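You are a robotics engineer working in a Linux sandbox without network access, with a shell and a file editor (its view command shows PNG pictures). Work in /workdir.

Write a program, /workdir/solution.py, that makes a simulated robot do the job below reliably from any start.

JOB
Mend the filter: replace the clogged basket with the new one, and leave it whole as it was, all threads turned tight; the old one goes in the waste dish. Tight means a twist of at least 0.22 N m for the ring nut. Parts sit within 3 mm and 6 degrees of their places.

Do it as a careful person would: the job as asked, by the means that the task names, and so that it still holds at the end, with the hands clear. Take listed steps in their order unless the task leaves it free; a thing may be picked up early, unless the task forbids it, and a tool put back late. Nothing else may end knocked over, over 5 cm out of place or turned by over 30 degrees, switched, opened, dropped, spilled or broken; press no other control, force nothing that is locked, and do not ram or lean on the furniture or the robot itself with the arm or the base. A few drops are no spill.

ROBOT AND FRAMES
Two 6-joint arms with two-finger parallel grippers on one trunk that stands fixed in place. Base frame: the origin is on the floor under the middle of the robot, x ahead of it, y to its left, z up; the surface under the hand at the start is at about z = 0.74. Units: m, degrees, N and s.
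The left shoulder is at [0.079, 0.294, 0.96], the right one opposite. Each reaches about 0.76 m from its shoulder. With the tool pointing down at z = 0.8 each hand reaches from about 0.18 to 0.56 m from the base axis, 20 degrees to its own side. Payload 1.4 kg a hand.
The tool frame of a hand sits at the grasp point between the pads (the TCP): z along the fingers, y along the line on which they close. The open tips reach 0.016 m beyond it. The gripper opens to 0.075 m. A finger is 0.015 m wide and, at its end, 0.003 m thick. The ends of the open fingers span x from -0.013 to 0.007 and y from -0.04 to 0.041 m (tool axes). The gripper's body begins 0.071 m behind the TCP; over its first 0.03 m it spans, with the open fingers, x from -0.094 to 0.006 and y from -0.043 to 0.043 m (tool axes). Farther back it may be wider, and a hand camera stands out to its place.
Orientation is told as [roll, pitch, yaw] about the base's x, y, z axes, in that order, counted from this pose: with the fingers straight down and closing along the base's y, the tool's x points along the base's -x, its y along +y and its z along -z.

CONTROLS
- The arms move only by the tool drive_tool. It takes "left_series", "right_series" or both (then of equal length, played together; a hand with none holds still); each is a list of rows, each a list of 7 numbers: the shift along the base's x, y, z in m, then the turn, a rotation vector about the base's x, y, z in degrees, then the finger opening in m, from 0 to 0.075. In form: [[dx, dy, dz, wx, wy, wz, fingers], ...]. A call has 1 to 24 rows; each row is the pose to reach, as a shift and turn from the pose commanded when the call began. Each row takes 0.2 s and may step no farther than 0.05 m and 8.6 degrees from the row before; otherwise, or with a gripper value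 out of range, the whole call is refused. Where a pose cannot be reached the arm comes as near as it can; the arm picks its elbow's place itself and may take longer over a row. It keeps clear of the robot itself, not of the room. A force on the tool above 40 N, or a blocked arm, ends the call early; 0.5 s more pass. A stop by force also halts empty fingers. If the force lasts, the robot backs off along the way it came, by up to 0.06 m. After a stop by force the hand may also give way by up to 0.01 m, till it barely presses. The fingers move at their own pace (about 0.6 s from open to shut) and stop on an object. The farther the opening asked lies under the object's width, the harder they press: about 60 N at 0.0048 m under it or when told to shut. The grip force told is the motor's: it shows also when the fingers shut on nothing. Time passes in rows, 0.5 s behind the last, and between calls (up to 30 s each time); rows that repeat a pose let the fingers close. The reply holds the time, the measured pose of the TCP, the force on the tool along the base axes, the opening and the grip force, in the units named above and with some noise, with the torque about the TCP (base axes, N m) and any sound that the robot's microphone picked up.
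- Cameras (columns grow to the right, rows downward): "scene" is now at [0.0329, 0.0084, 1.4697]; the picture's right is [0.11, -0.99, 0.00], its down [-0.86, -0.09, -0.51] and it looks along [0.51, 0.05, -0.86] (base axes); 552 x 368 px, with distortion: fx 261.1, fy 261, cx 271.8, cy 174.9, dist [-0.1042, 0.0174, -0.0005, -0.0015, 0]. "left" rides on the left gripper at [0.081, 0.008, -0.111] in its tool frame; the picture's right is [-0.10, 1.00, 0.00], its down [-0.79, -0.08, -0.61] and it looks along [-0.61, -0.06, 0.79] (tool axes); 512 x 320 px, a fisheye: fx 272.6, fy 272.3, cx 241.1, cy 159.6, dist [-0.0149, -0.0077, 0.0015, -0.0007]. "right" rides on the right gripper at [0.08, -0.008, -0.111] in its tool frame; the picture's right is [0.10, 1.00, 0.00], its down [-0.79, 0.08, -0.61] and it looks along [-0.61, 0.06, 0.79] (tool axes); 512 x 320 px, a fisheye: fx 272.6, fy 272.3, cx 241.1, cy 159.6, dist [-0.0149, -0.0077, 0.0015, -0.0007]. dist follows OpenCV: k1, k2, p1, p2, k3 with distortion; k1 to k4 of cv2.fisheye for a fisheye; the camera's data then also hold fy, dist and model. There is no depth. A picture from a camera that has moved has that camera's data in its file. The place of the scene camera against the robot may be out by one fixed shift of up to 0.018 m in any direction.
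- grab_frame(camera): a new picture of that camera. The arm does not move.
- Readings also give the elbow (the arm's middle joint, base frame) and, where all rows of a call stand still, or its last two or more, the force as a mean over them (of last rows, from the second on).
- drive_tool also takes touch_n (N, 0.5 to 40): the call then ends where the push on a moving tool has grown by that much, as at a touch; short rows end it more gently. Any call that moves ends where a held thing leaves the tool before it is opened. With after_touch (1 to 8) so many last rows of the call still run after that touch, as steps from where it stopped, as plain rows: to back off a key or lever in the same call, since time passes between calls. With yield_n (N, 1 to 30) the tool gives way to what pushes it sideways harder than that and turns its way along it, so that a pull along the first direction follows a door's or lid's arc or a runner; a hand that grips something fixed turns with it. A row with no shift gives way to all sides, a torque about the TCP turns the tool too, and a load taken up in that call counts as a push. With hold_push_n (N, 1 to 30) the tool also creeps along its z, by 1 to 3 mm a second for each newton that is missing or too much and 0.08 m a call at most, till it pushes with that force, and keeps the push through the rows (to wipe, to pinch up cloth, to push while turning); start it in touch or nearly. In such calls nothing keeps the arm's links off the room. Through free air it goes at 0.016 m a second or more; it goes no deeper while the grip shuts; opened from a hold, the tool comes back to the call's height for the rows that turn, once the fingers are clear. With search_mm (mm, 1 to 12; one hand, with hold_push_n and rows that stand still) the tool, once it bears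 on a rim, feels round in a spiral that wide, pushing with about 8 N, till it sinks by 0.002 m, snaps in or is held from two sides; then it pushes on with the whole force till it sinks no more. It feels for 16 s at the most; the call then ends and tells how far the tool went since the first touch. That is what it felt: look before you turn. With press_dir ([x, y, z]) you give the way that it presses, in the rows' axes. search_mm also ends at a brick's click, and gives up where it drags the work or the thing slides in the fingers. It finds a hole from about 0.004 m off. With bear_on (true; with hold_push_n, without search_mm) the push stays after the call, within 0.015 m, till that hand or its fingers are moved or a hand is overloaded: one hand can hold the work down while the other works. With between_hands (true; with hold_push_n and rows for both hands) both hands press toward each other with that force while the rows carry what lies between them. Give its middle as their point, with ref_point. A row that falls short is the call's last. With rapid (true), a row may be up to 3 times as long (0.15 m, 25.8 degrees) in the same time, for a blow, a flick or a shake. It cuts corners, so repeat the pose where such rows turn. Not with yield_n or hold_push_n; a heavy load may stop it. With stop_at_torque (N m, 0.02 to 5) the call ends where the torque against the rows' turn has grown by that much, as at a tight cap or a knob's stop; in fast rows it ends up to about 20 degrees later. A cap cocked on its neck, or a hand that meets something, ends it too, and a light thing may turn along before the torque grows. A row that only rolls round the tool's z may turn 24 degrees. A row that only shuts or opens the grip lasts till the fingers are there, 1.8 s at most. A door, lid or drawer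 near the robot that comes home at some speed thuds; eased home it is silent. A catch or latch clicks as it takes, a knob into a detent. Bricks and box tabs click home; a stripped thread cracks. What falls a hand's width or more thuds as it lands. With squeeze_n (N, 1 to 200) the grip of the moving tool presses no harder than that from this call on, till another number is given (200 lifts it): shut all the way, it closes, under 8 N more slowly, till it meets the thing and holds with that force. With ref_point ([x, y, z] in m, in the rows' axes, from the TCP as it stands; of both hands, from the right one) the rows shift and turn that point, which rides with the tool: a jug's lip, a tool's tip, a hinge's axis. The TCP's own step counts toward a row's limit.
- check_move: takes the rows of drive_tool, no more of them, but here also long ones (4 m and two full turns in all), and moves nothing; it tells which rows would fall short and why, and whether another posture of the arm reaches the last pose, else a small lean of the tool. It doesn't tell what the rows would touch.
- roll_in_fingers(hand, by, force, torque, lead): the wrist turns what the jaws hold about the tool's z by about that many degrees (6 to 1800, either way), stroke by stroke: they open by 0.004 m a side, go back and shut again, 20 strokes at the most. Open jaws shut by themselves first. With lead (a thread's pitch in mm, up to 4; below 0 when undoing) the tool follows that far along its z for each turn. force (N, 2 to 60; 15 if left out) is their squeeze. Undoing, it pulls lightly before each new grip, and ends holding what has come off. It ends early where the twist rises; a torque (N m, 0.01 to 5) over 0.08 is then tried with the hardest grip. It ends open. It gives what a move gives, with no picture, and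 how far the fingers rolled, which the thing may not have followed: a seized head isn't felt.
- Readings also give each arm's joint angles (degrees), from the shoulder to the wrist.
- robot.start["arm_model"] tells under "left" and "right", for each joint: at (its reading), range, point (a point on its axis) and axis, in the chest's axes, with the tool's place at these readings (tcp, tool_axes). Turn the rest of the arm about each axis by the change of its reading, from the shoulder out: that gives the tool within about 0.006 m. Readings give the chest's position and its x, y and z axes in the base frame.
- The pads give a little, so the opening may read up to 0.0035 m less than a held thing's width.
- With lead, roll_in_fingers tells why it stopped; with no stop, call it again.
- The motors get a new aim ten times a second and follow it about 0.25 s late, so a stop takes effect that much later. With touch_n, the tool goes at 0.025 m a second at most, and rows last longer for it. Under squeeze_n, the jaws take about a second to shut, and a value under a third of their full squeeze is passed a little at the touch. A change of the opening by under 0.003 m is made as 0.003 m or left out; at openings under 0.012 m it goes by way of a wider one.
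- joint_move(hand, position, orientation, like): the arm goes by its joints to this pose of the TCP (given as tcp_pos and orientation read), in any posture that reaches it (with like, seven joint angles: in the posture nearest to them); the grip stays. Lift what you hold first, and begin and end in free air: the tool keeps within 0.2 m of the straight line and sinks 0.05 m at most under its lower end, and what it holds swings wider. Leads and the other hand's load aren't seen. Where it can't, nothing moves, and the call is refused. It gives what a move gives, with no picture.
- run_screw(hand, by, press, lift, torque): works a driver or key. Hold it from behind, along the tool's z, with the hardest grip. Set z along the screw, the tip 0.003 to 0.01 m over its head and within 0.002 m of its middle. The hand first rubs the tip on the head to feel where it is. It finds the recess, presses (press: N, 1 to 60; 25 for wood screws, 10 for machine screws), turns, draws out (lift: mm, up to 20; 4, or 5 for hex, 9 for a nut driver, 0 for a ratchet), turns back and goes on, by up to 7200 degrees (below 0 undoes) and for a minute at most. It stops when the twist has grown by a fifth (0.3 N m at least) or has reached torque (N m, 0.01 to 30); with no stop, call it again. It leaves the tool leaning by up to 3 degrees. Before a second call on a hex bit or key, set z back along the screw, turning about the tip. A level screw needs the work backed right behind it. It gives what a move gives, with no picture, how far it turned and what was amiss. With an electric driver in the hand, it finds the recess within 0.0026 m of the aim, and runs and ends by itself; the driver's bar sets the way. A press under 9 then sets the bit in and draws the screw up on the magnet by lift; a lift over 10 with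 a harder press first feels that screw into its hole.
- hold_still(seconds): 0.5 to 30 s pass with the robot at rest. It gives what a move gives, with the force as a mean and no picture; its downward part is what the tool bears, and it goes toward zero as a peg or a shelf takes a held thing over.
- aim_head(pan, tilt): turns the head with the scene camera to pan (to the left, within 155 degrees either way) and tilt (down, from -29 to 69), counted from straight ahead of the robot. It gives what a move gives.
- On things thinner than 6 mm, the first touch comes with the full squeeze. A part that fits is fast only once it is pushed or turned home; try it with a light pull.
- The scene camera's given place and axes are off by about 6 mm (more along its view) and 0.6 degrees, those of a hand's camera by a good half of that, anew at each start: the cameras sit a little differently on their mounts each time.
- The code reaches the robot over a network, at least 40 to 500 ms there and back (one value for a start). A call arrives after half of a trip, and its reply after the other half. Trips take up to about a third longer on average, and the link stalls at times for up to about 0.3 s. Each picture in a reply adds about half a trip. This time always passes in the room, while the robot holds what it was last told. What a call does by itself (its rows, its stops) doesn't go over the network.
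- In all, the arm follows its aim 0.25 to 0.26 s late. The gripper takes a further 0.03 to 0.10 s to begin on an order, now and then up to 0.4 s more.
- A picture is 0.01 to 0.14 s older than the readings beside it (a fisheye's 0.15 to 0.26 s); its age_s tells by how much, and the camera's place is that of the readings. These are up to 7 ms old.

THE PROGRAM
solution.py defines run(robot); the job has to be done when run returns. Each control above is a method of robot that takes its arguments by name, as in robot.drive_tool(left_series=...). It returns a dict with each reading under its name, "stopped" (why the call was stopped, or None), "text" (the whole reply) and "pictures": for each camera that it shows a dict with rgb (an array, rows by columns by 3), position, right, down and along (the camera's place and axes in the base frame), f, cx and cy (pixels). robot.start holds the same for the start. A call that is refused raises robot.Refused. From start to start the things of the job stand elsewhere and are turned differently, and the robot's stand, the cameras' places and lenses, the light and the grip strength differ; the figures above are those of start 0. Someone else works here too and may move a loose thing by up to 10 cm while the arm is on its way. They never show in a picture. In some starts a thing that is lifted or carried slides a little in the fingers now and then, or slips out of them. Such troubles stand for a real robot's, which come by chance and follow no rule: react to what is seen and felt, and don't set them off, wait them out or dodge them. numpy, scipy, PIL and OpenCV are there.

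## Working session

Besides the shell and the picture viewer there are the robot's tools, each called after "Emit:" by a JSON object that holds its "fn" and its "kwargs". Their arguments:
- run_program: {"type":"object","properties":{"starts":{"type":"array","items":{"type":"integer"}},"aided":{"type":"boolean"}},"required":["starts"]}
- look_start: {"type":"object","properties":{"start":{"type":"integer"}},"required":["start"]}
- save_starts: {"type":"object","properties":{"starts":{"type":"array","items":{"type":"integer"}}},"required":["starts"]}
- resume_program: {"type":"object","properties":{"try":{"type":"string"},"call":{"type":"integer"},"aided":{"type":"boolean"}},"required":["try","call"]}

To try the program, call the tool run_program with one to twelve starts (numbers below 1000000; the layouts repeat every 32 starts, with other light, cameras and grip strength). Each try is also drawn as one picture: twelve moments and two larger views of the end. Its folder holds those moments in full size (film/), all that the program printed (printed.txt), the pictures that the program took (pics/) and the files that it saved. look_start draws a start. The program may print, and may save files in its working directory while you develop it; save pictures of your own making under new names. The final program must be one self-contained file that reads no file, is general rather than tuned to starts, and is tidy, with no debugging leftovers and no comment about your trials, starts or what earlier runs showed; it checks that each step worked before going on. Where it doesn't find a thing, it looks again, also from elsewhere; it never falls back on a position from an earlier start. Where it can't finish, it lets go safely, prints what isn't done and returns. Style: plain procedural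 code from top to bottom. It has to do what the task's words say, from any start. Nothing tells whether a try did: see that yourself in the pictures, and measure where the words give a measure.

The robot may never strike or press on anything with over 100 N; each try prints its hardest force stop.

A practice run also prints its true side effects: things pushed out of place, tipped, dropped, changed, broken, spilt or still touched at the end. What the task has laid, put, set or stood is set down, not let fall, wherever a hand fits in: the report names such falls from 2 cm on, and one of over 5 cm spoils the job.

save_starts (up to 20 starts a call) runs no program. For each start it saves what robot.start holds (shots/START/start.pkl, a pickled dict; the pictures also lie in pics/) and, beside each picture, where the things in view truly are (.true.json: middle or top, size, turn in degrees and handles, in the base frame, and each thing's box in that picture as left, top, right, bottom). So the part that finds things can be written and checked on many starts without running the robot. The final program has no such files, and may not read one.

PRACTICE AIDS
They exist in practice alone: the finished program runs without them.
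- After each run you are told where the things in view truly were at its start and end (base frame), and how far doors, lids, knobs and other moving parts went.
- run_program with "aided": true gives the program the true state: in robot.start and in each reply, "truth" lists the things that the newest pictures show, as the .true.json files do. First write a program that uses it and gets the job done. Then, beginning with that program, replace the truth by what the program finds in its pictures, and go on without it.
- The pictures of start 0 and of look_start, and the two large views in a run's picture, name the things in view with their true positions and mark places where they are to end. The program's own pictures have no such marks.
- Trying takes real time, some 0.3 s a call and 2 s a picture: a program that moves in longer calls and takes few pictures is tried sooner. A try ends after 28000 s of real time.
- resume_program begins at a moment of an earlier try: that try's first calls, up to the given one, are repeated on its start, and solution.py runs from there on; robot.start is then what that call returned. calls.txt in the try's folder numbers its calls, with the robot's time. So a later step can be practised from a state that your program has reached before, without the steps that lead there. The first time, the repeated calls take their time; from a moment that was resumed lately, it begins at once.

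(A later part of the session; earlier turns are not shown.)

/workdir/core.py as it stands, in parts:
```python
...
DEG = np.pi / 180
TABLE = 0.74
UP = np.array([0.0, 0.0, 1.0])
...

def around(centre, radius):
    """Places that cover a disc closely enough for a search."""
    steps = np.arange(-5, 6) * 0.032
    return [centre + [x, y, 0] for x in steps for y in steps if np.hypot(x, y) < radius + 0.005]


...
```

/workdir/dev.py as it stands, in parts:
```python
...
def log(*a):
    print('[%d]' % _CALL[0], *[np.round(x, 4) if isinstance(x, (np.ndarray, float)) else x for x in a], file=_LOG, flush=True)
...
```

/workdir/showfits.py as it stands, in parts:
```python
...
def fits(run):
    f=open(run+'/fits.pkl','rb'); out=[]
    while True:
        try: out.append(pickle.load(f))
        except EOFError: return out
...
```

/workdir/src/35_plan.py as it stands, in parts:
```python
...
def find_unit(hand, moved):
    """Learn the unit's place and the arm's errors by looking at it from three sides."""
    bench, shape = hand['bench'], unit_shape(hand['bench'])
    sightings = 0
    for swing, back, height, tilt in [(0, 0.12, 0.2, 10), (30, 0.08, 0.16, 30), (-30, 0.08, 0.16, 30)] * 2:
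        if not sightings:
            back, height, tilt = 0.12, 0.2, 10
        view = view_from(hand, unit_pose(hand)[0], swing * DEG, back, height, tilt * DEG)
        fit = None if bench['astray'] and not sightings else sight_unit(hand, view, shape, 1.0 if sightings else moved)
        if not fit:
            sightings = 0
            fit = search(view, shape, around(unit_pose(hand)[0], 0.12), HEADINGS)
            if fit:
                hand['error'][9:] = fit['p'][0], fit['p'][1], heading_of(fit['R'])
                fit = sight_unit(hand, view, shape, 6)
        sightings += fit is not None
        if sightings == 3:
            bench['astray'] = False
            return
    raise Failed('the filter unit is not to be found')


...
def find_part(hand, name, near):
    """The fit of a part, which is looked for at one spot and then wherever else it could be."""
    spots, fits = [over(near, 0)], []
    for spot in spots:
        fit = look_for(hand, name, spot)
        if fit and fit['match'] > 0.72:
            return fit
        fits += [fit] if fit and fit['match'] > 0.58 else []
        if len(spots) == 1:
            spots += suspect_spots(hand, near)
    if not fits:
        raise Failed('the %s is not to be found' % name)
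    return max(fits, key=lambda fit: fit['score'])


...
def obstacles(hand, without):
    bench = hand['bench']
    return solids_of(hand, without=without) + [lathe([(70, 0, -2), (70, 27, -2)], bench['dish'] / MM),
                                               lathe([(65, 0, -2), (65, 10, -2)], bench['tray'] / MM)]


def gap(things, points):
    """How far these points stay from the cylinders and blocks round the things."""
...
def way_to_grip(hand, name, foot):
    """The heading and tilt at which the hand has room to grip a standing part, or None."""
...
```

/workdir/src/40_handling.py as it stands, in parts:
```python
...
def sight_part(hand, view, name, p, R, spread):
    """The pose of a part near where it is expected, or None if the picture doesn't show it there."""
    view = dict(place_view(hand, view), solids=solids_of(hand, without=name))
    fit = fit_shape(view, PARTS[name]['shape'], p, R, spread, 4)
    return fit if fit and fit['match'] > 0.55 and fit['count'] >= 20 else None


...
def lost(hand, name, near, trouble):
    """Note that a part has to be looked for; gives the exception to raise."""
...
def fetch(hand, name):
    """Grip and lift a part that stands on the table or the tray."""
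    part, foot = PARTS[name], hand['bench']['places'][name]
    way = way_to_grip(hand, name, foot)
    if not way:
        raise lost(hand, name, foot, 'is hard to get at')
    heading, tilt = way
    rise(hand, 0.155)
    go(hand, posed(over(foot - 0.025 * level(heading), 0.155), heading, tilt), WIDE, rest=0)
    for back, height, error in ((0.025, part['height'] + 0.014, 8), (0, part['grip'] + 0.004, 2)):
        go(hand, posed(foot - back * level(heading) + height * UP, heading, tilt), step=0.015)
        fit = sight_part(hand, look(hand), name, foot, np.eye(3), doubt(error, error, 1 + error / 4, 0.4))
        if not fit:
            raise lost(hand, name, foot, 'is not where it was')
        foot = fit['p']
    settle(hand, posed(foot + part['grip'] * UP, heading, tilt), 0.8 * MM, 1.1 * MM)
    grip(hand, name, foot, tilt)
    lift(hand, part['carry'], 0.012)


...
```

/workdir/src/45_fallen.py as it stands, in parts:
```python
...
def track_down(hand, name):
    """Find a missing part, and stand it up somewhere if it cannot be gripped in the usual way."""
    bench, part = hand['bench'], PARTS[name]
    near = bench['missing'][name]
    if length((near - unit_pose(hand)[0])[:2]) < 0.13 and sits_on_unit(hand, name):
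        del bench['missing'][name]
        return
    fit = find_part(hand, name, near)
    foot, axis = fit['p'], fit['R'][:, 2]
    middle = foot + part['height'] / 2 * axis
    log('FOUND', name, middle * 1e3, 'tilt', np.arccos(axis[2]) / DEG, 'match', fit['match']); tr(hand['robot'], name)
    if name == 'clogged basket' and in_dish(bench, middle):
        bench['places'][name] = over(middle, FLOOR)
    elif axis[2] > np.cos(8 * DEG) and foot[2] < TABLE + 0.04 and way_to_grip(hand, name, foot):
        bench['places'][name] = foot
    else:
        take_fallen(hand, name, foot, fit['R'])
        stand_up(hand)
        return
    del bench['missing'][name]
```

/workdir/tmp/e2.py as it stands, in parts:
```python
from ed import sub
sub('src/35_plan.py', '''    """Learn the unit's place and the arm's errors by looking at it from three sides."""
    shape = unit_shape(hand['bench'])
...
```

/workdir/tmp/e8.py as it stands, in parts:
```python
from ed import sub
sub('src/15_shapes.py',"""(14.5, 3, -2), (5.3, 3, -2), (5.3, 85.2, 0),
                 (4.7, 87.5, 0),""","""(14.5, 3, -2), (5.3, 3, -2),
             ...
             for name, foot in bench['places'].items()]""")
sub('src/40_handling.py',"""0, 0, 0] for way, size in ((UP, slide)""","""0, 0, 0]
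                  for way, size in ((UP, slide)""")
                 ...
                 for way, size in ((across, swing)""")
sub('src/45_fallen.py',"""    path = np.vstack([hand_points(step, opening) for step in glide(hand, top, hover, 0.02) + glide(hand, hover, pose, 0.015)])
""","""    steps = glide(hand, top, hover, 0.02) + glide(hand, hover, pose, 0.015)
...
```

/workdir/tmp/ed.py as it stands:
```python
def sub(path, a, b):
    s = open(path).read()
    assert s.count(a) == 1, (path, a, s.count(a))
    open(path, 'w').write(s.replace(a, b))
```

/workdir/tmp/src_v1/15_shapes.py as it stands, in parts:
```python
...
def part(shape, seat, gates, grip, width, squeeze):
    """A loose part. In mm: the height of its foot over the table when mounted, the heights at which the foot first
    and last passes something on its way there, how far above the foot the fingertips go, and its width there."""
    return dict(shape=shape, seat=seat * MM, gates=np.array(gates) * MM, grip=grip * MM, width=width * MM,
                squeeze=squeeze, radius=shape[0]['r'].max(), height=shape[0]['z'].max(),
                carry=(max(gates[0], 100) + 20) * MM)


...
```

```bash
cd /workdir; grep -nE "== put_aside \['dome" -A75 runs/035_start9/log.txt | grep -vE " foot " | tail -22 | cut -c1-170; echo ...; grep -nE "== put_back \['dome" -A32 runs/035_start9/log.txt | head -60 | cut -c1-190
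```

```text
165-[199]   fit 6 match 0.75 n 320 |z| 0.8 d [ 0.7  0.3 -0.1] [ 0.  -0.1  0. ]
166-[206]   fit 1 match 0.82 n 145 |z| 2.4 d [ 1.5 -0.7  1.7] [-0.3 -1.  -0. ]
167-[206]   fit 1 match 0.83 n 148 |z| 0.6 d [ 1.5 -0.6  2. ] [-0.7 -1.5 -0. ]
168-[206]   fit 6 match 0.76 n 174 |z| 1.4 d [0.2 1.1 0.1] [0.  0.  0.1]
169-[210]   search 1 1 0.1s match 0.89 n 35 [ 374.0751 -198.8702  739.9014] 82.7871
170-[212]   check right hand would fall short: row 4, 5, 6, 7 (row 4: the arm would meet the other arm; short by 0.067 m and 7.0
171-[215]   fit 1 match 0.81 n 148 |z| 0.2 d [-0.  -0.1  0.1] [-0.1 -0.  -0. ]
172-[215]   fit 1 match 0.80 n 150 |z| 0.2 d [-0.1 -0.1  0.2] [-0.2 -0.1 -0. ]
176-[221]   fit 1 match 0.76 n 193 |z| 1.2 d [-0.6  0.6  0.6] [-0.7 -0.9  0. ]
177-[223] == find_unit []
178-[225]   fit 6 match 0.73 n 239 |z| 1.2 d [-7.7 -3.2 -1. ] [0.1 1.5 1.6]
179-[227]   fit 6 match 0.83 n 233 |z| 1.8 d [ 2.4 -1.1  0. ] [-0.1 -0.9 -0.2]
180-[229]   fit 6 match 0.80 n 262 |z| 2.1 d [-1.6  2.8  2.1] [ 0.3 -0.2 -0.3]
181-[229] == throw_away []
182-[233]   fit 1 match 0.83 n 158 |z| 0.8 d [-1.1  2.6  1. ] [0.2 0.1 0. ]
183-[235]   fit 1 match 0.83 n 194 |z| 1.1 d [-0.6  0.1  0.8] [0.4 0.1 0. ]
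184-[245]   search 1 1 0.1s match 0.88 n 59 [ 367.2443 -200.4055  738.0174] 82.4073
185-[249]   fit 1 match 0.79 n 156 |z| 1.7 d [1.  0.1 0.3] [ 0.4 -1.1 -0. ]
186-[249]   fit 1 match 0.81 n 154 |z| 1.5 d [0.9 0.1 1.3] [ 1.  -2.6 -0. ]
187-[249]   fit 1 match 0.94 n 42 |z| 0.8 d [0.7 1.9 0. ] [-0.7  0.2 -0.1]
193-[257]   fit 1 match 0.85 n 202 |z| 1.3 d [-1.8 -1.5  1. ] [ 0.2 -0.9  0. ]
194-[259] == put_back ['new basket']
...
319:[391] == put_back ['dome']
320-[396]   fit 1 match 0.61 n 123 |z| 0.2 d [-1.5  0.   0.1] [-0.  0.  0.]
321-[398]   fit 1 match 0.53 n 154 |z| 2.8 d [ 4.6 -2.2 -0.6] [0.  0.4 0. ]
322-[398] AGAIN the dome is not where it was
323-[405]   poses [547. 188.] 1 7.9s sc 24 match 0.59 tilt 2 [548. 187. 765.] | alt sc -19 match 0.44 tilt 136 [555. 188. 782.]
324-[408]   changes [(264, 772, 0.66), (340, -227, 0.26), (384, 312, 0.74), (388, -163, 0.17), (480, -23, 0.19), (508, 488, 0.18), (540, 184, 0.57), (628, 796, 0.54)]
325-[414]   poses [536. 187.] 1 8.2s sc 29 match 0.61 tilt 2 [548. 188. 764.] | alt sc 25 match 0.56 tilt 139 [559. 186. 772.]
326-[420]   poses [380. 315.] 1 7.6s sc -18 match 0.44 tilt 90 [352. 310. 781.] | alt sc -22 match 0.45 tilt 65 [341. 275. 810.]
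327-[426]   poses [476. -21.] 2 12.0s sc 34 match 0.73 tilt 171 [516.  23. 791.] | alt sc 17 match 0.65 tilt 35 [514.  20. 810.]
328-[432]   poses [512.  24.] 5 44.9s sc 40 match 0.70 tilt 173 [511.  19. 788.] | alt sc -2 match 0.49 tilt 87 [543. -18. 852.]
329-[438]   poses [504. 491.] 1 11.1s sc 34 match 0.64 tilt 168 [466. 470. 740.] | alt sc 27 match 0.64 tilt 31 [464. 461. 761.]
330-[438] FOUND dome [548.2367 187.5372 768.9808] tilt 2.4234 match 0.6101
331-[438]    truth dome [546. 181. 767.] -91.0 0
332:[439] == put_back ['dome']
333-[443]   fit 1 match 0.61 n 122 |z| 1.2 d [ 0.2  0.3 -3.6] [0. 0. 0.]
334-[445]   fit 1 match 0.51 n 157 |z| 2.2 d [ 4.1 -1.4 -0.2] [0.  0.3 0. ]
335-[445] AGAIN the dome is not where it was
336-[452]   poses [547. 188.] 1 12.1s sc 32 match 0.62 tilt 0 [546. 187. 764.] | alt sc 4 match 0.51 tilt 138 [562. 185. 773.]
337-[455]   changes [(264, 772, 0.61), (340, -227, 0.27), (384, 312, 0.73), (388, -163, 0.17), (480, -23, 0.19), (508, 488, 0.18), (540, 180, 0.57), (624, 796, 0.5)]
338-[461]   poses [536. 183.] 1 11.0s sc 29 match 0.61 tilt 2 [548. 189. 764.] | alt sc -4 match 0.49 tilt 162 [555. 184. 742.]
339-[467]   poses [380. 315.] 1 11.2s sc -17 match 0.44 tilt 94 [352. 310. 781.] | alt sc -18 match 0.44 tilt 107 [352. 285. 789.]
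340-[473]   poses [476. -21.] 2 17.3s sc 39 match 0.76 tilt 171 [517.  23. 790.] | alt sc 23 match 0.90 tilt 4 [514.  21. 797.]
341-[479]   poses [512.  24.] 5 47.4s sc 37 match 0.71 tilt 175 [513.  22. 788.] | alt sc -1 match 0.49 tilt 97 [552.  10. 849.]
342-[485]   poses [504. 491.] 1 11.1s sc 40 match 0.66 tilt 169 [465. 466. 744.] | alt sc 35 match 0.73 tilt 33 [466. 468. 755.]
343-[485] FOUND dome [546.4545 187.0454 768.0541] tilt 0.3387 match 0.6204
344-[485]    truth dome [546. 181. 767.] -91.0 0
345:[486] == put_back ['dome']
346-[490]   fit 1 match 0.63 n 122 |z| 1.0 d [ 0.8  1.1 -2.9] [ 0.1 -0.   0. ]
347-[492]   fit 1 match 0.52 n 157 |z| 2.2 d [ 3.6 -1.9 -0.3] [0.1 0.3 0. ]
348-[492] AGAIN the dome is not where it was
349-[499]   poses [547. 188.] 1 11.5s sc 25 match 0.59 tilt 1 [546. 187. 764.] | alt sc -3 match 0.49 tilt 138 [562. 185. 772.]
350-[502]   changes [(260, 772, 0.59), (340, -227, 0.27), (384, 312, 0.73), (388, -163, 0.17), (480, -23, 0.19), (508, 488, 0.18), (540, 180, 0.58), (620, 796, 0.52)]
351-[508]   poses [536. 183.] 1 11.0s sc 27 match 0.60 tilt 1 [548. 188. 764.] | alt sc -2 match 0.49 tilt 138 [562. 189. 774.]
352-[514]   poses [380. 315.] 1 10.8s sc -22 match 0.43 tilt 40 [351. 311. 789.] | alt sc -32 match 0.39 tilt 102 [352. 301. 780.]
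353-[520]   poses [476. -21.] 2 14.6s sc 38 match 0.73 tilt 174 [513.  21. 790.] | alt sc 23 match 0.86 tilt 4 [513.  23. 798.]
354-[526]   poses [512.  24.] 5 31.6s sc 34 match 0.72 tilt 176 [512.  22. 788.] | alt sc -1 match 0.49 tilt 136 [529.  19. 795.]
355-[532]   poses [504. 491.] 1 7.4s sc 35 match 0.73 tilt 34 [467. 469. 754.] | alt sc 34 match 0.65 tilt 169 [465. 469. 741.]
356-[532] FOUND dome [547.5009 187.7728 768.5122] tilt 1.3586 match 0.6018
357-[532]    truth dome [546. 181. 767.] -91.0 0
358:[533] == put_back ['dome']
359-[537]   fit 1 match 0.60 n 122 |z| 1.1 d [ 0.   0.  -3.1] [0.1 0.1 0. ]
360-[539]   fit 1 match 0.54 n 156 |z| 2.7 d [ 4.8 -1.4 -0.1] [0.1 0.3 0. ]
361-[539] AGAIN the dome is not where it was
362-[546]   poses [547. 188.] 1 7.5s sc 34 match 0.63 tilt 1 [547. 187. 765.] | alt sc 4 match 0.51 tilt 136 [562. 187. 776.]
363-[549]   changes [(264, 768, 0.64), (340, -227, 0.27), (384, 312, 0.73), (480, -23, 0.19), (508, 488, 0.18), (540, 180, 0.57), (628, 796, 0.57)]
364-[555]   poses [536. 183.] 1 7.4s sc 28 match 0.61 tilt 1 [547. 187. 763.] | alt sc -3 match 0.49 tilt 138 [567. 189. 770.]
365-[561]   poses [380. 315.] 1 7.3s sc -18 match 0.44 tilt 109 [347. 306. 786.] | alt sc -26 match 0.44 tilt 63 [342. 277. 805.]
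366-[567]   poses [476. -21.] 2 10.9s sc 36 match 0.70 tilt 173 [511.  19. 788.] | alt sc 28 match 0.81 tilt 7 [508.  22. 801.]
367-[573]   poses [512.  24.] 5 30.0s sc 36 match 0.69 tilt 175 [512.  21. 789.] | alt sc 13 match 0.58 tilt 145 [510.  16. 777.]
368-[579]   poses [504. 491.] 1 7.2s sc 33 match 0.64 tilt 168 [466. 471. 740.] | alt sc 30 match 0.68 tilt 33 [465. 464. 758.]
369-[579] FOUND dome [547.0729 186.9527 768.5095] tilt 1.3526 match 0.6282
370-[579]    truth dome [546. 181. 767.] -91.0 0
371:[580] == put_back ['dome']
372-[584]   fit 1 match 0.59 n 122 |z| 1.1 d [ 0.5  0.3 -3.2] [ 0.1 -0.   0. ]
373-[586]   fit 1 match 0.54 n 157 |z| 2.4 d [ 4.3 -1.6 -0.3] [0.2 0.2 0. ]
374-[586] AGAIN the dome is not where it was
375-[593]   poses [547. 187.] 1 7.8s sc 29 match 0.61 tilt 3 [548. 187. 763.] | alt sc 5 match 0.52 tilt 172 [560. 183. 743.]
376-[596]   changes [(264, 768, 0.66), (340, -227, 0.27), (384, -163, 0.17), (384, 312, 0.74), (480, -27, 0.18), (508, 488, 0.18), (540, 184, 0.57), (628, 796, 0.54)]
377-[602]   poses [536. 187.] 1 7.7s sc 26 match 0.60 tilt 0 [547. 187. 763.] | alt sc -6 match 0.48 tilt 137 [562. 188. 773.]
378-[608]   poses [380. 315.] 1 7.1s sc -21 match 0.43 tilt 83 [353. 309. 778.] | alt sc -23 match 0.42 tilt 132 [381. 304. 766.]
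```

```bash
cd /workdir && for d in runs/035_*; do echo $d $(grep -c " turn t" $d/log.txt) $(grep -E "PULL" $d/log.txt | awk '{printf "%.1f>%s(%.0f) ", $3,substr($5,1,4),$6}') STOPS $(grep -c "STOP" $d/log.txt); done; cat lastlooks.py
```

```text
runs/035_start103 41 69.3>70.2(-17) 69.6>70.6(-17) 70.0>78.6(-7) STOPS 0
runs/035_start105 41 69.5>70.2(-16) 69.9>77.8(-4) STOPS 0
runs/035_start110 41 69.4>70.6(-16) 69.9>79.7(-3) STOPS 0
runs/035_start14 40 69.5>70.5(-17) 69.9>83.5(-6) STOPS 0
runs/035_start20 41 69.5>71.1(-17) 70.1>81.4(-2) STOPS 0
runs/035_start46 47 69.3>70.4(-17) 69.9>77.7(0) STOPS 0
runs/035_start5 41 69.3>69.8(-16) 69.7>70.2(-16) 69.8>77.0(-5) STOPS 0
runs/035_start9 14 69.4>70.2(-15) 69.6>77.3(-5) STOPS 0
import sys,pickle,glob,cv2,numpy as np
from mont import mont
ims=[]
for a in sys.argv[1:]:
    run,ns=a.split(':')
    for n in ns.split(','):
        f=sorted(glob.glob('runs/%s/look_*.pkl'%run)); f=min(f,key=lambda x:abs(int(x[-8:-4])-int(n)))
        im=pickle.load(open(f,'rb'))['pic']['rgb'][::-1,::-1,::-1].copy()
        cv2.putText(im,'%s %s'%(run,f[-8:-4]),(3,14),0,0.5,(0,255,255),1); ims.append(im)
mont(ims,'tmp/a.png',3,1,rot=False)
```

```bash
cd /workdir && cat showfits.py | head -40; grep -nE "== put_aside \['dome" -A30 runs/035_start9/log.txt | grep -vE " foot " | head -16 | cut -c1-150; python3 lastlooks.py 035_start9:396,398,401,403,405,125
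```

```text
import sys,pickle,glob
from core import *
from mont import mont
def fits(run):
    f=open(run+'/fits.pkl','rb'); out=[]
    while True:
        try: out.append(pickle.load(f))
        except EOFError: return out
def getview(run,n):
    d=pickle.load(open(run+'/look_%04d.pkl'%n,'rb')); return view_of(d['pic']),d
def overlay(v,shape,p,R,s=3,half=90,im=None,centre=None,dots=True):
    P,T,O=outline(v,shape,p,R); uv,n=image_edges(v,P,T,O); seen=pixel_index(v,uv)[2]
    im=cv2.resize(v['rgb'][...,::-1],None,fx=s,fy=s,interpolation=cv2.INTER_CUBIC)
    if len(uv) and dots:
      off,cl=nearest_edges(v,uv,n,2)
      for u,o,c,k in zip((uv+.5)*s-.5,off,cl,seen):
        if k: cv2.circle(im,(int(u[0]*16),int(u[1]*16)),14,(0,255,255) if abs(o)<.7 and c>.1 else (0,0,255) if c>.1 else (255,0,255),-1,cv2.LINE_AA,4)
    if half:
        c=(uv[seen].min(0)+uv[seen].max(0))/2 if seen.any() else v['c']
        c=np.clip(c,half,np.array(v['rgb'].shape[1::-1])-half); a=((c-half)*s).astype(int)
        im=im[a[1]:a[1]+int(2*half*s),a[0]:a[0]+int(2*half*s)]
    return im[::-1,::-1].copy() if v['fisheye'] else im
def draw(run,F,s=2.5,half=90):
    n,vp,vR,bl,shape,p,R,spread,f=F
    v,d=getview(run,n); v['p']=vp; v['R']=vR; v['solids']=bl[1]; v['blocked']=np.unpackbits(bl[0])[:v['blocked'].size].reshape(v['blocked'].shape)
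    if f: p,R=f['p'],f['R']
    im=overlay(v,shape,p,R,s,half)
    cv2.putText(im,'%d %s %s'%(n,d['hand']['side'][0] if d['hand'] else 's','%.2f'%f['match'] if f else 'None'),(3,14),0,0.5,(0,255,255),1)
    return im
if __name__=='__main__':
    run=sys.argv[1]; lo,hi=int(sys.argv[2]),int(sys.argv[3]); s=float(sys.argv[4]) if len(sys.argv)>4 else 2; half=int(sys.argv[5]) if len(sys.argv)>5 else 90
    ims=[draw(run,F,s,half) for F in fits(run) if F[0] and lo<=F[0]<=hi]
    mont(ims,'tmp/a.png',max(1,int(1650/ims[0].shape[1])),1,rot=False)
119:[112] == put_aside ['dome']
120-[115]   fit 6 match 0.79 n 173 |z| 1.2 d [-0.7 -1.1 -0.8] [-0.1  0.2 -0.3]
121-[117]   fit 6 match 0.78 n 230 |z| 0.8 d [-0.5 -0.5 -0.2] [ 0.  -0.  -0.1]
122-[129]   fit 1 match 0.76 n 116 |z| 2.8 d [-0.9  0.9 -2.3] [0.1 0.2 0. ]
123-[129]   fit 1 match 0.77 n 117 |z| 1.0 d [-1.2  1.1 -2.2] [0.5 0.7 0. ]
124-[129]   fit 6 match 0.75 n 212 |z| 1.0 d [ 0.9  0.5 -0. ] [ 0.1 -0.1  0.2]
125-[133]   fit 1 match 0.75 n 116 |z| 0.7 d [ 0.2 -0.3 -0.1] [ 0.2  0.  -0. ]
126-[133]   fit 1 match 0.75 n 117 |z| 0.6 d [ 0.2 -0.3 -0.1] [ 0.3  0.1 -0. ]
133-[142]   fit 1 match 0.57 n 166 |z| 0.5 d [-0.1 -0.2 -0.4] [0.2 0.4 0. ]
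134-[142] == put_aside ['splash cone']
135-[145]   fit 6 match 0.75 n 242 |z| 0.5 d [-0.6  0.  -0. ] [0.  0.  0.1]
136-[147]   fit 6 match 0.74 n 302 |z| 0.6 d [ 0.  -0.2 -0. ] [-0.1 -0.1 -0. ]
137-[159]   fit 1 match 0.78 n 82 |z| 1.8 d [-0.5  0.7 -0.8] [0.6 0.7 0. ]
138-[159]   fit 1 match 0.82 n 82 |z| 1.0 d [-1.2  1.1 -0.6] [1.3 1.9 0. ]
139-[159]   fit 6 match 0.77 n 234 |z| 2.2 d [1.3 1.3 0.2] [ 0.1 -0.1  0.1]
140-[163]   fit 1 match 0.91 n 82 |z| 1.9 d [-0.1 -0.6  0.9] [ 0.1 -0.9  0. ]
```

View /workdir/tmp/a.png

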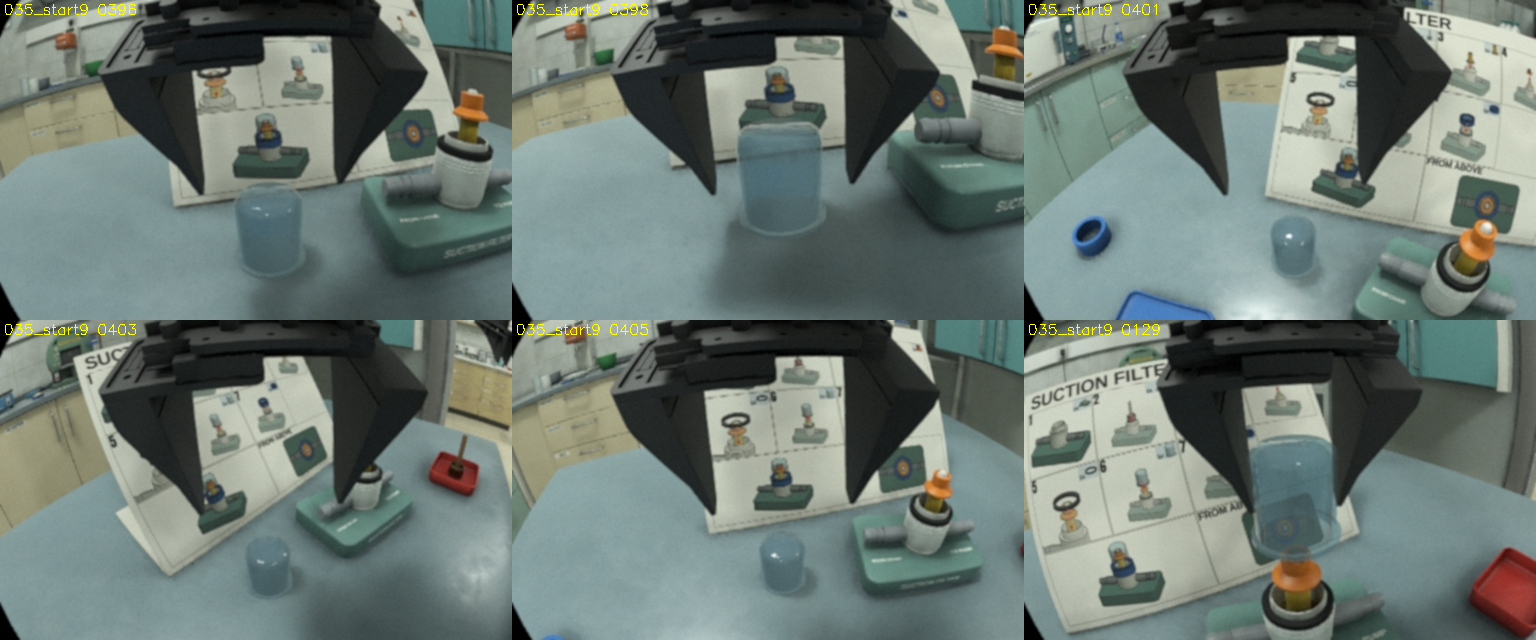

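```bash
cd /workdir && sed -n 226,290p src/20_vision.py; python3 showfits.py runs/035_start9 396 405 3 75
```

```text
def refine(view, edges, p, R, spread, z):
    """Pull a body's edges onto those of the picture, starting from z standard deviations off its expected pose."""
    for reach in (4, 3, 2, 2, 2):
        twist = spread @ z
        at = p + twist[:3]
        points, tangents, outs = edges(at, turn(twist[3:]) @ R)
        uv, normal = image_edges(view, points, tangents, outs)
        seen = pixel_index(view, uv)[2]
        if seen.sum() < 8:
            return None
        points, uv, normal = points[seen], uv[seen], normal[seen]
        offset, clear = nearest_edges(view, uv, normal, reach)
        slope = np.einsum('ni,nij->nj', normal, image_motion(view, points, at)) @ spread
        step = np.zeros(len(z))
        for _ in range(5):
            weight = 1.5 * clear / (1 + ((offset - slope @ step) / (0.3 * reach)) ** 2)
            known = slope.T @ (slope * weight[:, None]) + np.eye(len(z))
            step = np.linalg.solve(known, slope.T @ (weight * offset) - z)
        z = z + step
    hits = np.sqrt(clear) * np.exp(-0.5 * ((offset - slope @ step) / 0.8) ** 2)
    twist = spread @ z
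    return dict(p=p + twist[:3], R=turn(twist[3:]) @ R, z=z, left=np.linalg.inv(known), match=hits.mean(),
                count=len(hits), score=(hits - 0.25).sum() - 0.5 * z @ z)


def fit_edges(view, edges, p, R, spread, tries=3):
    """The best pose of a body near p, R. The columns of spread are its possible errors (shift and turn),
    one standard deviation each; edges(p, R) gives its edge points. None if it is out of sight."""
    guesses = first_guesses(view, edges, p, R, spread, tries)
    fits = [refine(view, edges, p, R, spread, z) for _, z in guesses]
    return max((fit for fit in fits if fit), key=lambda fit: fit['score'], default=None)


def fit_shape(view, shape, p, R, spread, tries=3):
    return fit_edges(view, lambda at, axes: outline(view, shape, at, axes), p, R, spread, tries)


def doubt(x=0.0, y=0.0, z=0.0, tilt=0.0, spin=0.0):
    """Possible errors of a pose, given in mm and degrees."""
    sizes = np.array([x * MM, y * MM, z * MM, tilt * DEG, tilt * DEG, spin * DEG])
    return np.diag(sizes)[:, sizes > 0]


def finger_edges(p, R):
    """The outline of the open fingers as the hand's own camera sees it."""
    rows = []
    for side in (-1, 1):
        for z in np.arange(10, -51, -3.0):
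            thick = np.interp([-z, 1 - z], [-15, 15, 27, 60], [2.0, 7.5, 12.7, 26.5])
            rows.append([7.3, side * (37.5 + thick[0]), z, 0, side * (thick[1] - thick[0]), -1, 0, side, 0])
        for z in np.arange(12, -21, -2.0):
            rows.append([0.69 * z - 17.3, side * 38.0, z, 0.69, 0, 1, 0, -side, 0])
        for y in (38.5, 38.8, 39.2, 39.5):
            rows.append([5.6, side * y, 16.5, 0, 1, 0, 1, 0, 1])
    rows = np.array(rows)
    return p + rows[:, :3] * MM @ R.T, rows[:, 3:6] @ R.T, rows[:, 6:] @ R.T
```

View /workdir/tmp/a.png

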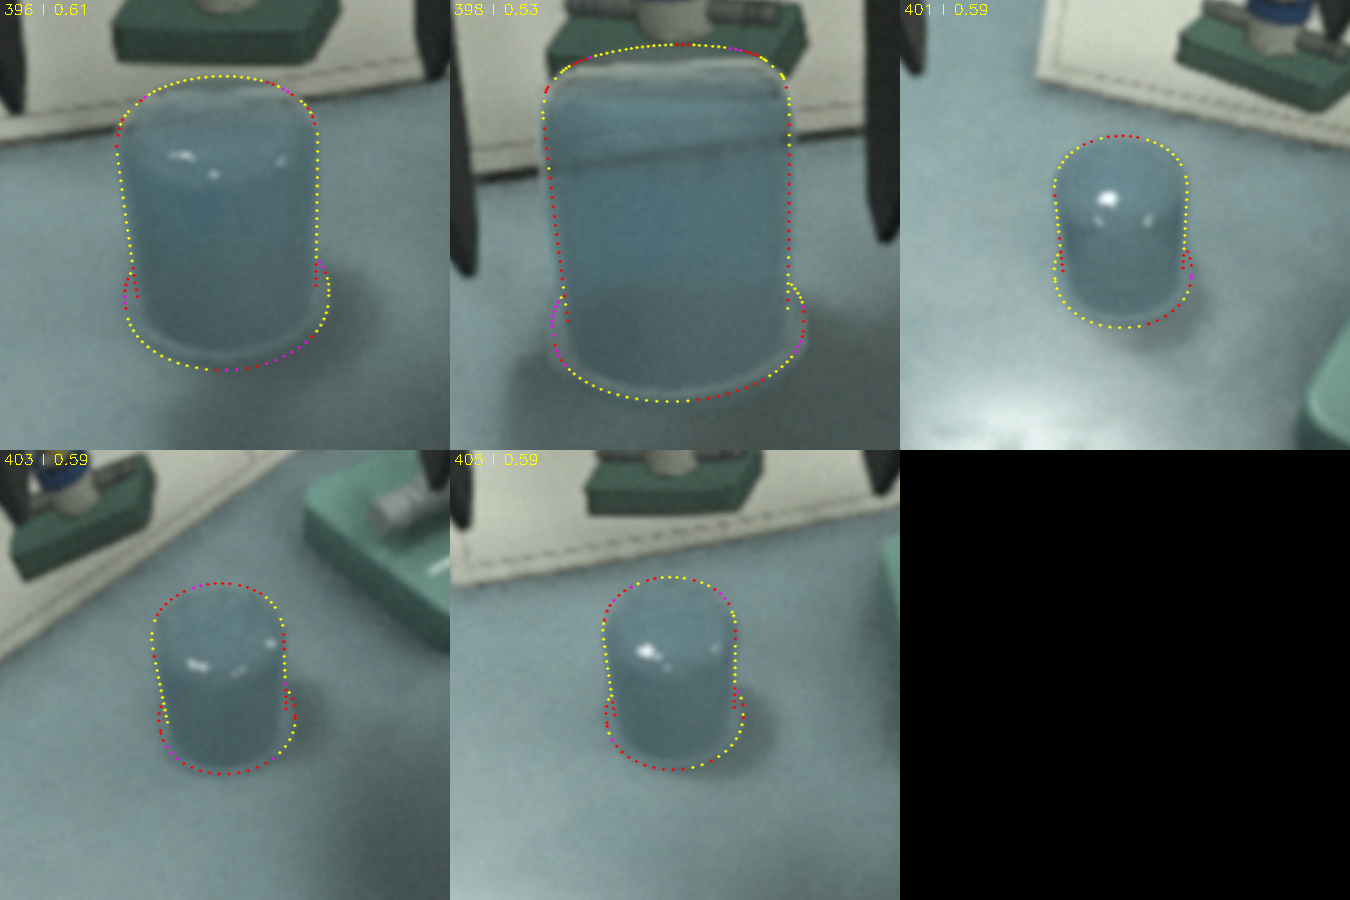

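```bash
cd /workdir && cat > t22.py <<'E'
import glob,pickle,numpy as np,collections,os
from showfits import fits
H={55.8:'dome',22.3:'nut',18.8:'cone',43.4:'strainer',89.8:'basket',25.0:'dish'}
D=collections.defaultdict(list)
for run in sorted(glob.glob('runs/0[1-3]*')):
    if not os.path.exists(run+'/fits.pkl') or int(run[5:8])<15: continue
    try: F=fits(run)
    except Exception as e: continue
    for n,vp,vR,bl,shape,p,R,spread,f in F:
        if f is None or spread is None: continue
        if len(shape)==6: D['unit'].append((f['match'],run[5:],n)); continue
        if len(shape)!=1: continue
        name=H.get(round(shape[0]['z'].max()*1e3,1))
        held=abs(np.asarray(spread)[3:,:3]).sum()==0 and np.abs(spread[:3,3:]).sum()>0
        if held and spread[2,0]>0.002: continue
        kind='held' if held else 'table' if p[2]<0.755 else 'unit'
        D[name+' '+kind].append((f['match'],run[5:],n))
for k in sorted(D):
    v=sorted(D[k]); m=np.array([x[0] for x in v])
    print(k,len(m),np.round(np.percentile(m,[1,5,25,50,90]),2),[(round(a,2),b,c) for a,b,c in v[:40 if k=='dome table' else 6]] if 'dome' in k or k=='unit' else '')
E
python3 t22.py
```

```text
basket held 224 [0.66 0.74 0.79 0.81 0.85] 
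basket table 162 [0.71 0.77 0.81 0.83 0.87] 
basket unit 65 [0.3  0.35 0.75 0.82 0.9 ] 
cone held 190 [0.66 0.75 0.86 0.89 0.94] 
cone table 95 [0.68 0.9  0.94 0.95 0.97] 
cone unit 43 [0.35 0.39 0.84 0.88 0.92] 
dish table 21 [0.9  0.91 0.94 0.95 0.98] 
dome held 224 [0.49 0.7  0.78 0.8  0.85] [(np.float64(0.22), '019_start49', 97), (np.float64(0.3), '019_start45', 98), (np.float64(0.45), '020_start18', 111), (np.float64(0.64), '035_start103', 366), (np.float64(0.65), '019_start38', 330), (np.float64(0.65), '021_start51', 136)]
dome table 112 [0.4  0.52 0.64 0.69 0.78] [(np.float64(0.32), '019_start40', 359), (np.float64(0.39), '019_start32', 309), (np.float64(0.51), '035_start9', 445), (np.float64(0.51), '035_start9', 678), (np.float64(0.51), '035_start9', 633), (np.float64(0.52), '035_start9', 492), (np.float64(0.53), '035_start9', 398), (np.float64(0.54), '035_start9', 539), (np.float64(0.54), '035_start9', 586), (np.float64(0.57), '035_start9', 142), (np.float64(0.59), '035_start9', 584), (np.float64(0.6), '021_start51', 121), (np.float64(0.6), '035_start9', 631), (np.float64(0.6), '035_start9', 537), (np.float64(0.61), '035_start9', 396), (np.float64(0.61), '022_start56', 119), (np.float64(0.61), '019_start40', 372), (np.float64(0.61), '035_start9', 443), (np.float64(0.62), '017_start24', 318), (np.float64(0.62), '023_start66', 523), (np.float64(0.63), '021_start52', 462), (np.float64(0.63), '019_start42', 336), (np.float64(0.63), '022_start55', 394), (np.float64(0.63), '035_start9', 490), (np.float64(0.64), '021_start52', 464), (np.float64(0.64), '019_start42', 334), (np.float64(0.64), '019_start38', 324), (np.float64(0.64), '019_start38', 322), (np.float64(0.64), '022_start59', 116), (np.float64(0.65), '035_start103', 358), (np.float64(0.65), '035_start103', 149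), (np.float64(0.65), '035_start103', 360), (np.float64(0.66), '023_start59', 118), (np.float64(0.66), '035_start105', 129), (np.float64(0.66), '022_start55', 392), (np.float64(0.66), '025_start105', 144), (np.float64(0.66), '019_start43', 327), (np.float64(0.66), '019_start32', 318), (np.float64(0.67), '021_start51', 123), (np.float64(0.67), '035_start110', 129)]
dome unit 41 [0.43 0.47 0.76 0.78 0.84] [(np.float64(0.41), '021_start53', 222), (np.float64(0.47), '022_start55', 381), (np.float64(0.47), '021_start53', 188), (np.float64(0.69), '035_start103', 393), (np.float64(0.69), '019_start39', 345), (np.float64(0.69), '019_start43', 367)]
nut held 244 [0.62 0.76 0.89 0.91 0.94] 
nut table 96 [0.74 0.91 0.94 0.95 0.97] 
nut unit 1484 [0.82 0.84 0.87 0.88 0.91] 
strainer held 221 [0.71 0.78 0.84 0.88 0.92] 
strainer table 95 [0.71 0.82 0.88 0.92 0.94] 
strainer unit 46 [0.34 0.45 0.79 0.85 0.89] 
unit 3009 [0.69 0.74 0.79 0.81 0.86] [(np.float64(0.22), '033_start110', 2), (np.float64(0.22), '034_start110', 2), (np.float64(0.24), '033_start110', 12), (np.float64(0.25), '033_start110', 32), (np.float64(0.25), '033_start110', 22), (np.float64(0.26), '033_start110', 13)]
```

```bash
cd /workdir && tail -32 runs/035_start9/log.txt | cut -c1-170; grep -hE "FOUND dome" -A1 runs/0[12]*/log.txt | grep -v "^--" | paste - - | sed -E 's/ +/ /g' | cut -c1-150
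```

```text
[579] FOUND dome [547.0729 186.9527 768.5095] tilt 1.3526 match 0.6282
[579]    truth dome [546. 181. 767.] -91.0 0
[580] == put_back ['dome']
[584]   fit 1 match 0.59 n 122 |z| 1.1 d [ 0.5  0.3 -3.2] [ 0.1 -0.   0. ]
[586]   fit 1 match 0.54 n 157 |z| 2.4 d [ 4.3 -1.6 -0.3] [0.2 0.2 0. ]
[586] AGAIN the dome is not where it was
[593]   poses [547. 187.] 1 7.8s sc 29 match 0.61 tilt 3 [548. 187. 763.] | alt sc 5 match 0.52 tilt 172 [560. 183. 743.]
[596]   changes [(264, 768, 0.66), (340, -227, 0.27), (384, -163, 0.17), (384, 312, 0.74), (480, -27, 0.18), (508, 488, 0.18), (540, 184, 0.57), (628, 796, 0.54)]
[602]   poses [536. 187.] 1 7.7s sc 26 match 0.60 tilt 0 [547. 187. 763.] | alt sc -6 match 0.48 tilt 137 [562. 188. 773.]
[608]   poses [380. 315.] 1 7.1s sc -21 match 0.43 tilt 83 [353. 309. 778.] | alt sc -23 match 0.42 tilt 132 [381. 304. 766.]
[614]   poses [512.  24.] 5 31.5s sc 37 match 0.71 tilt 173 [510.  20. 789.] | alt sc -5 match 0.48 tilt 90 [544. -18. 853.]
[620]   poses [476. -25.] 2 11.5s sc 37 match 0.75 tilt 174 [513.  21. 790.] | alt sc 7 match 0.57 tilt 21 [511.  20. 801.]
[626]   poses [504. 491.] 1 7.7s sc 35 match 0.65 tilt 167 [466. 470. 740.] | alt sc 31 match 0.68 tilt 34 [466. 465. 756.]
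[626] FOUND dome [547.6481 186.7281 769.0674] tilt 2.6227 match 0.6128
[626]    truth dome [546. 181. 767.] -91.0 0
[627] == put_back ['dome']
[631]   fit 1 match 0.60 n 124 |z| 1.3 d [-2.1  1.2 -3.8] [ 0.1 -0.   0. ]
[633]   fit 1 match 0.51 n 154 |z| 2.6 d [ 4.6 -2.  -0.3] [0.1 0.3 0. ]
[633] AGAIN the dome is not where it was
[640]   poses [547. 187.] 1 7.8s sc 38 match 0.64 tilt 11 [549. 188. 765.] | alt sc -0 match 0.50 tilt 173 [560. 183. 744.]
[643]   changes [(264, 768, 0.64), (340, -227, 0.27), (384, -163, 0.17), (384, 312, 0.73), (480, -23, 0.18), (512, 484, 0.18), (540, 184, 0.57), (620, 796, 0.51)]
[649]   poses [536. 187.] 1 7.7s sc 33 match 0.63 tilt 0 [547. 187. 763.] | alt sc -4 match 0.49 tilt 137 [561. 188. 775.]
[655]   poses [380. 315.] 1 7.8s sc -20 match 0.43 tilt 85 [353. 310. 777.] | alt sc -22 match 0.42 tilt 132 [382. 306. 764.]
[661]   poses [476. -21.] 2 11.5s sc 42 match 0.84 tilt 11 [506.  24. 804.] | alt sc 37 match 0.70 tilt 173 [514.  21. 790.]
[667]   poses [512.  24.] 5 31.9s sc 23 match 0.68 tilt 173 [513.  22. 790.] | alt sc 9 match 0.55 tilt 146 [512.  16. 774.]
[673]   poses [508. 487.] 1 8.1s sc 31 match 0.64 tilt 167 [466. 470. 740.] | alt sc 27 match 0.65 tilt 29 [462. 466. 756.]
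[673] FOUND dome [549.4102 187.7464 772.3514] tilt 10.9277 match 0.6447
[673]    truth dome [546. 181. 767.] -91.0 0
[674] TAKE dome [554.3015 189.7585 744.9573] [-0.1753 -0.0721  0.9819] swing 30.0 tilt 26.0 skew -0.0163 open 68.3
[678]   fit 1 match 0.51 n 128 |z| 0.9 d [-2.6 -2.5 -2.3] [-1.9  1.  -0.3]
[678] AGAIN the dome is not where it seemed to be
[678] FAILED the dome is not where it seemed to be
[169] FOUND dome [475.6053 87.7299 851.6474] tilt 1.9083 match 0.7158	[169] truth dome [483. 93. 848.] -92.0 0
[116] FOUND dome [554.8474 271.9341 769.9006] tilt 0.8287 match 0.7962	[116] truth dome [554. 272. 767.] -82.0 0
[457] FOUND dome [556.7058 199.2754 768.3365] tilt 0.9652 match 0.7829	[457] truth dome [555. 201. 767.] -21.0 0
[167] FOUND dome [470.3749 134.3687 787.7022] tilt 177.5723 match 0.7036	[167] truth dome [-510. 1512. 25.] -148.0 94
[203] FOUND dome [469.4606 135.5935 790.1119] tilt 177.9433 match 0.7227	[203] truth dome [-510. 1512. 25.] -148.0 94
[261] FOUND dome [474.0379 129.4146 785.1652] tilt 165.2818 match 0.6005	[261] truth dome [-510. 1512. 25.] -148.0 94
[387] FOUND dome [403.1807 300.7841 768.2003] tilt 0.6621 match 0.7465	[387] truth dome [404. 298. 767.] -35.0 0
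[217] FOUND dome [586.7538 232.7152 768.4016] tilt 178.5301 match 0.59	[217] truth dome [583. 233. 772.] -33.0 165
```

```bash
cd /workdir && cat > tmp/e4.py <<'E'
from ed import sub
sub('src/15_shapes.py', '''def around(centre, radius):''', '''def rating(name, fit):
    """A fit's match, with an allowance for the clear dome, whose outline is faint against the table."""
    return fit['match'] + 0.11 * (name == 'dome' and fit['p'][2] < TABLE + 0.03)


def around(centre, radius):''')
sub('src/35_plan.py', '''        if fit and fit['match'] > 0.72:
            return fit
        fits += [fit] if fit and fit['match'] > 0.58 else []
''', '''        if fit and rating(name, fit) > 0.72:
            return fit
        fits += [fit] if fit and rating(name, fit) > 0.58 else []
''')
sub('src/40_handling.py', '''    return fit if fit and fit['match'] > 0.55 and fit['count'] >= 20 else None''',
 '''    return fit if fit and rating(name, fit) > 0.55 and fit['count'] >= 20 else None''')
sub('src/40_handling.py', '''        if not fit:
            raise lost(hand, name, foot, 'is not where it was')
        foot = fit['p']
''', '''        if fit:
            foot = fit['p']
        elif back:
            raise lost(hand, name, foot, 'is not where it was')
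''')
sub('src/45_fallen.py', '''    middle = foot + part['height'] / 2 * axis
    log(''', '''    middle = foot + part['height'] / 2 * axis
    may_lean = gap(obstacles(hand, name), [foot, middle]) < part['radius'] + 0.01
    stands = axis[2] > np.cos((8 if may_lean else 20) * DEG) and foot[2] < TABLE + 0.04
    log(''')
sub('src/45_fallen.py', '''    elif axis[2] > np.cos(8 * DEG) and foot[2] < TABLE + 0.04 and way_to_grip(hand, name, foot):
        bench['places'][name] = foot
''', '''    elif stands and way_to_grip(hand, name, foot):
        bench['places'][name] = middle - part['height'] / 2 * UP
''')
E
PYTHONPATH=tmp python3 tmp/e4.py && ./fin && ./mk
```

```text
Traceback (most recent call last):
  File "/workdir/tmp/e4.py", line 2, in <module>
    sub('src/15_shapes.py', '''def around(centre, radius):''', '''def rating(name, fit):
    ~~~^^^^^^^^^^^^^^^^^^^^^^^^^^^^^^^^^^^^^^^^^^^^^^^^^^^^^^^^^^^^^^^^^^^^^^^^^^^^^^^^^
  File "/workdir/tmp/ed.py", line 3, in sub
    assert s.count(a) == 1, (path, a, s.count(a))
           ^^^^^^^^^^^^^^^
AssertionError: ('src/15_shapes.py', 'def around(centre, radius):', 0)
```

```bash
cd /workdir && sed -i "s#sub('src/15_shapes.py'#sub('src/25_table.py'#" tmp/e4.py && PYTHONPATH=tmp python3 tmp/e4.py && ./fin && ./mk; grep -n "^# ---" src/*.py
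```

```text
unused globals {'run'}
project shadows {'x', 'y'}
block_gripper shadows {'x', 'y'}
hidden_by shadows {'x', 'y'}
doubt shadows {'x', 'y'}
finger_edges shadows {'y'}
around shadows {'x', 'y'}
unit_pose shadows {'x', 'y'}
1727 lines; long: []
src/15_shapes.py:1:# ---------------------------------------------------------------- shapes
src/20_vision.py:1:# ---------------------------------------------------------------- pictures
src/25_table.py:73:# ---------------------------------------------------------------- the table from above
src/30_arm.py:1:# ---------------------------------------------------------------- arms
src/35_plan.py:1:# ---------------------------------------------------------------- finding things
src/35_plan.py:160:# ---------------------------------------------------------------- room to work
src/40_handling.py:1:# ---------------------------------------------------------------- handling parts
src/45_fallen.py:1:# ---------------------------------------------------------------- fallen parts
src/50_job.py:1:# ---------------------------------------------------------------- the ring nut
src/50_job.py:90:# ---------------------------------------------------------------- the job
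```

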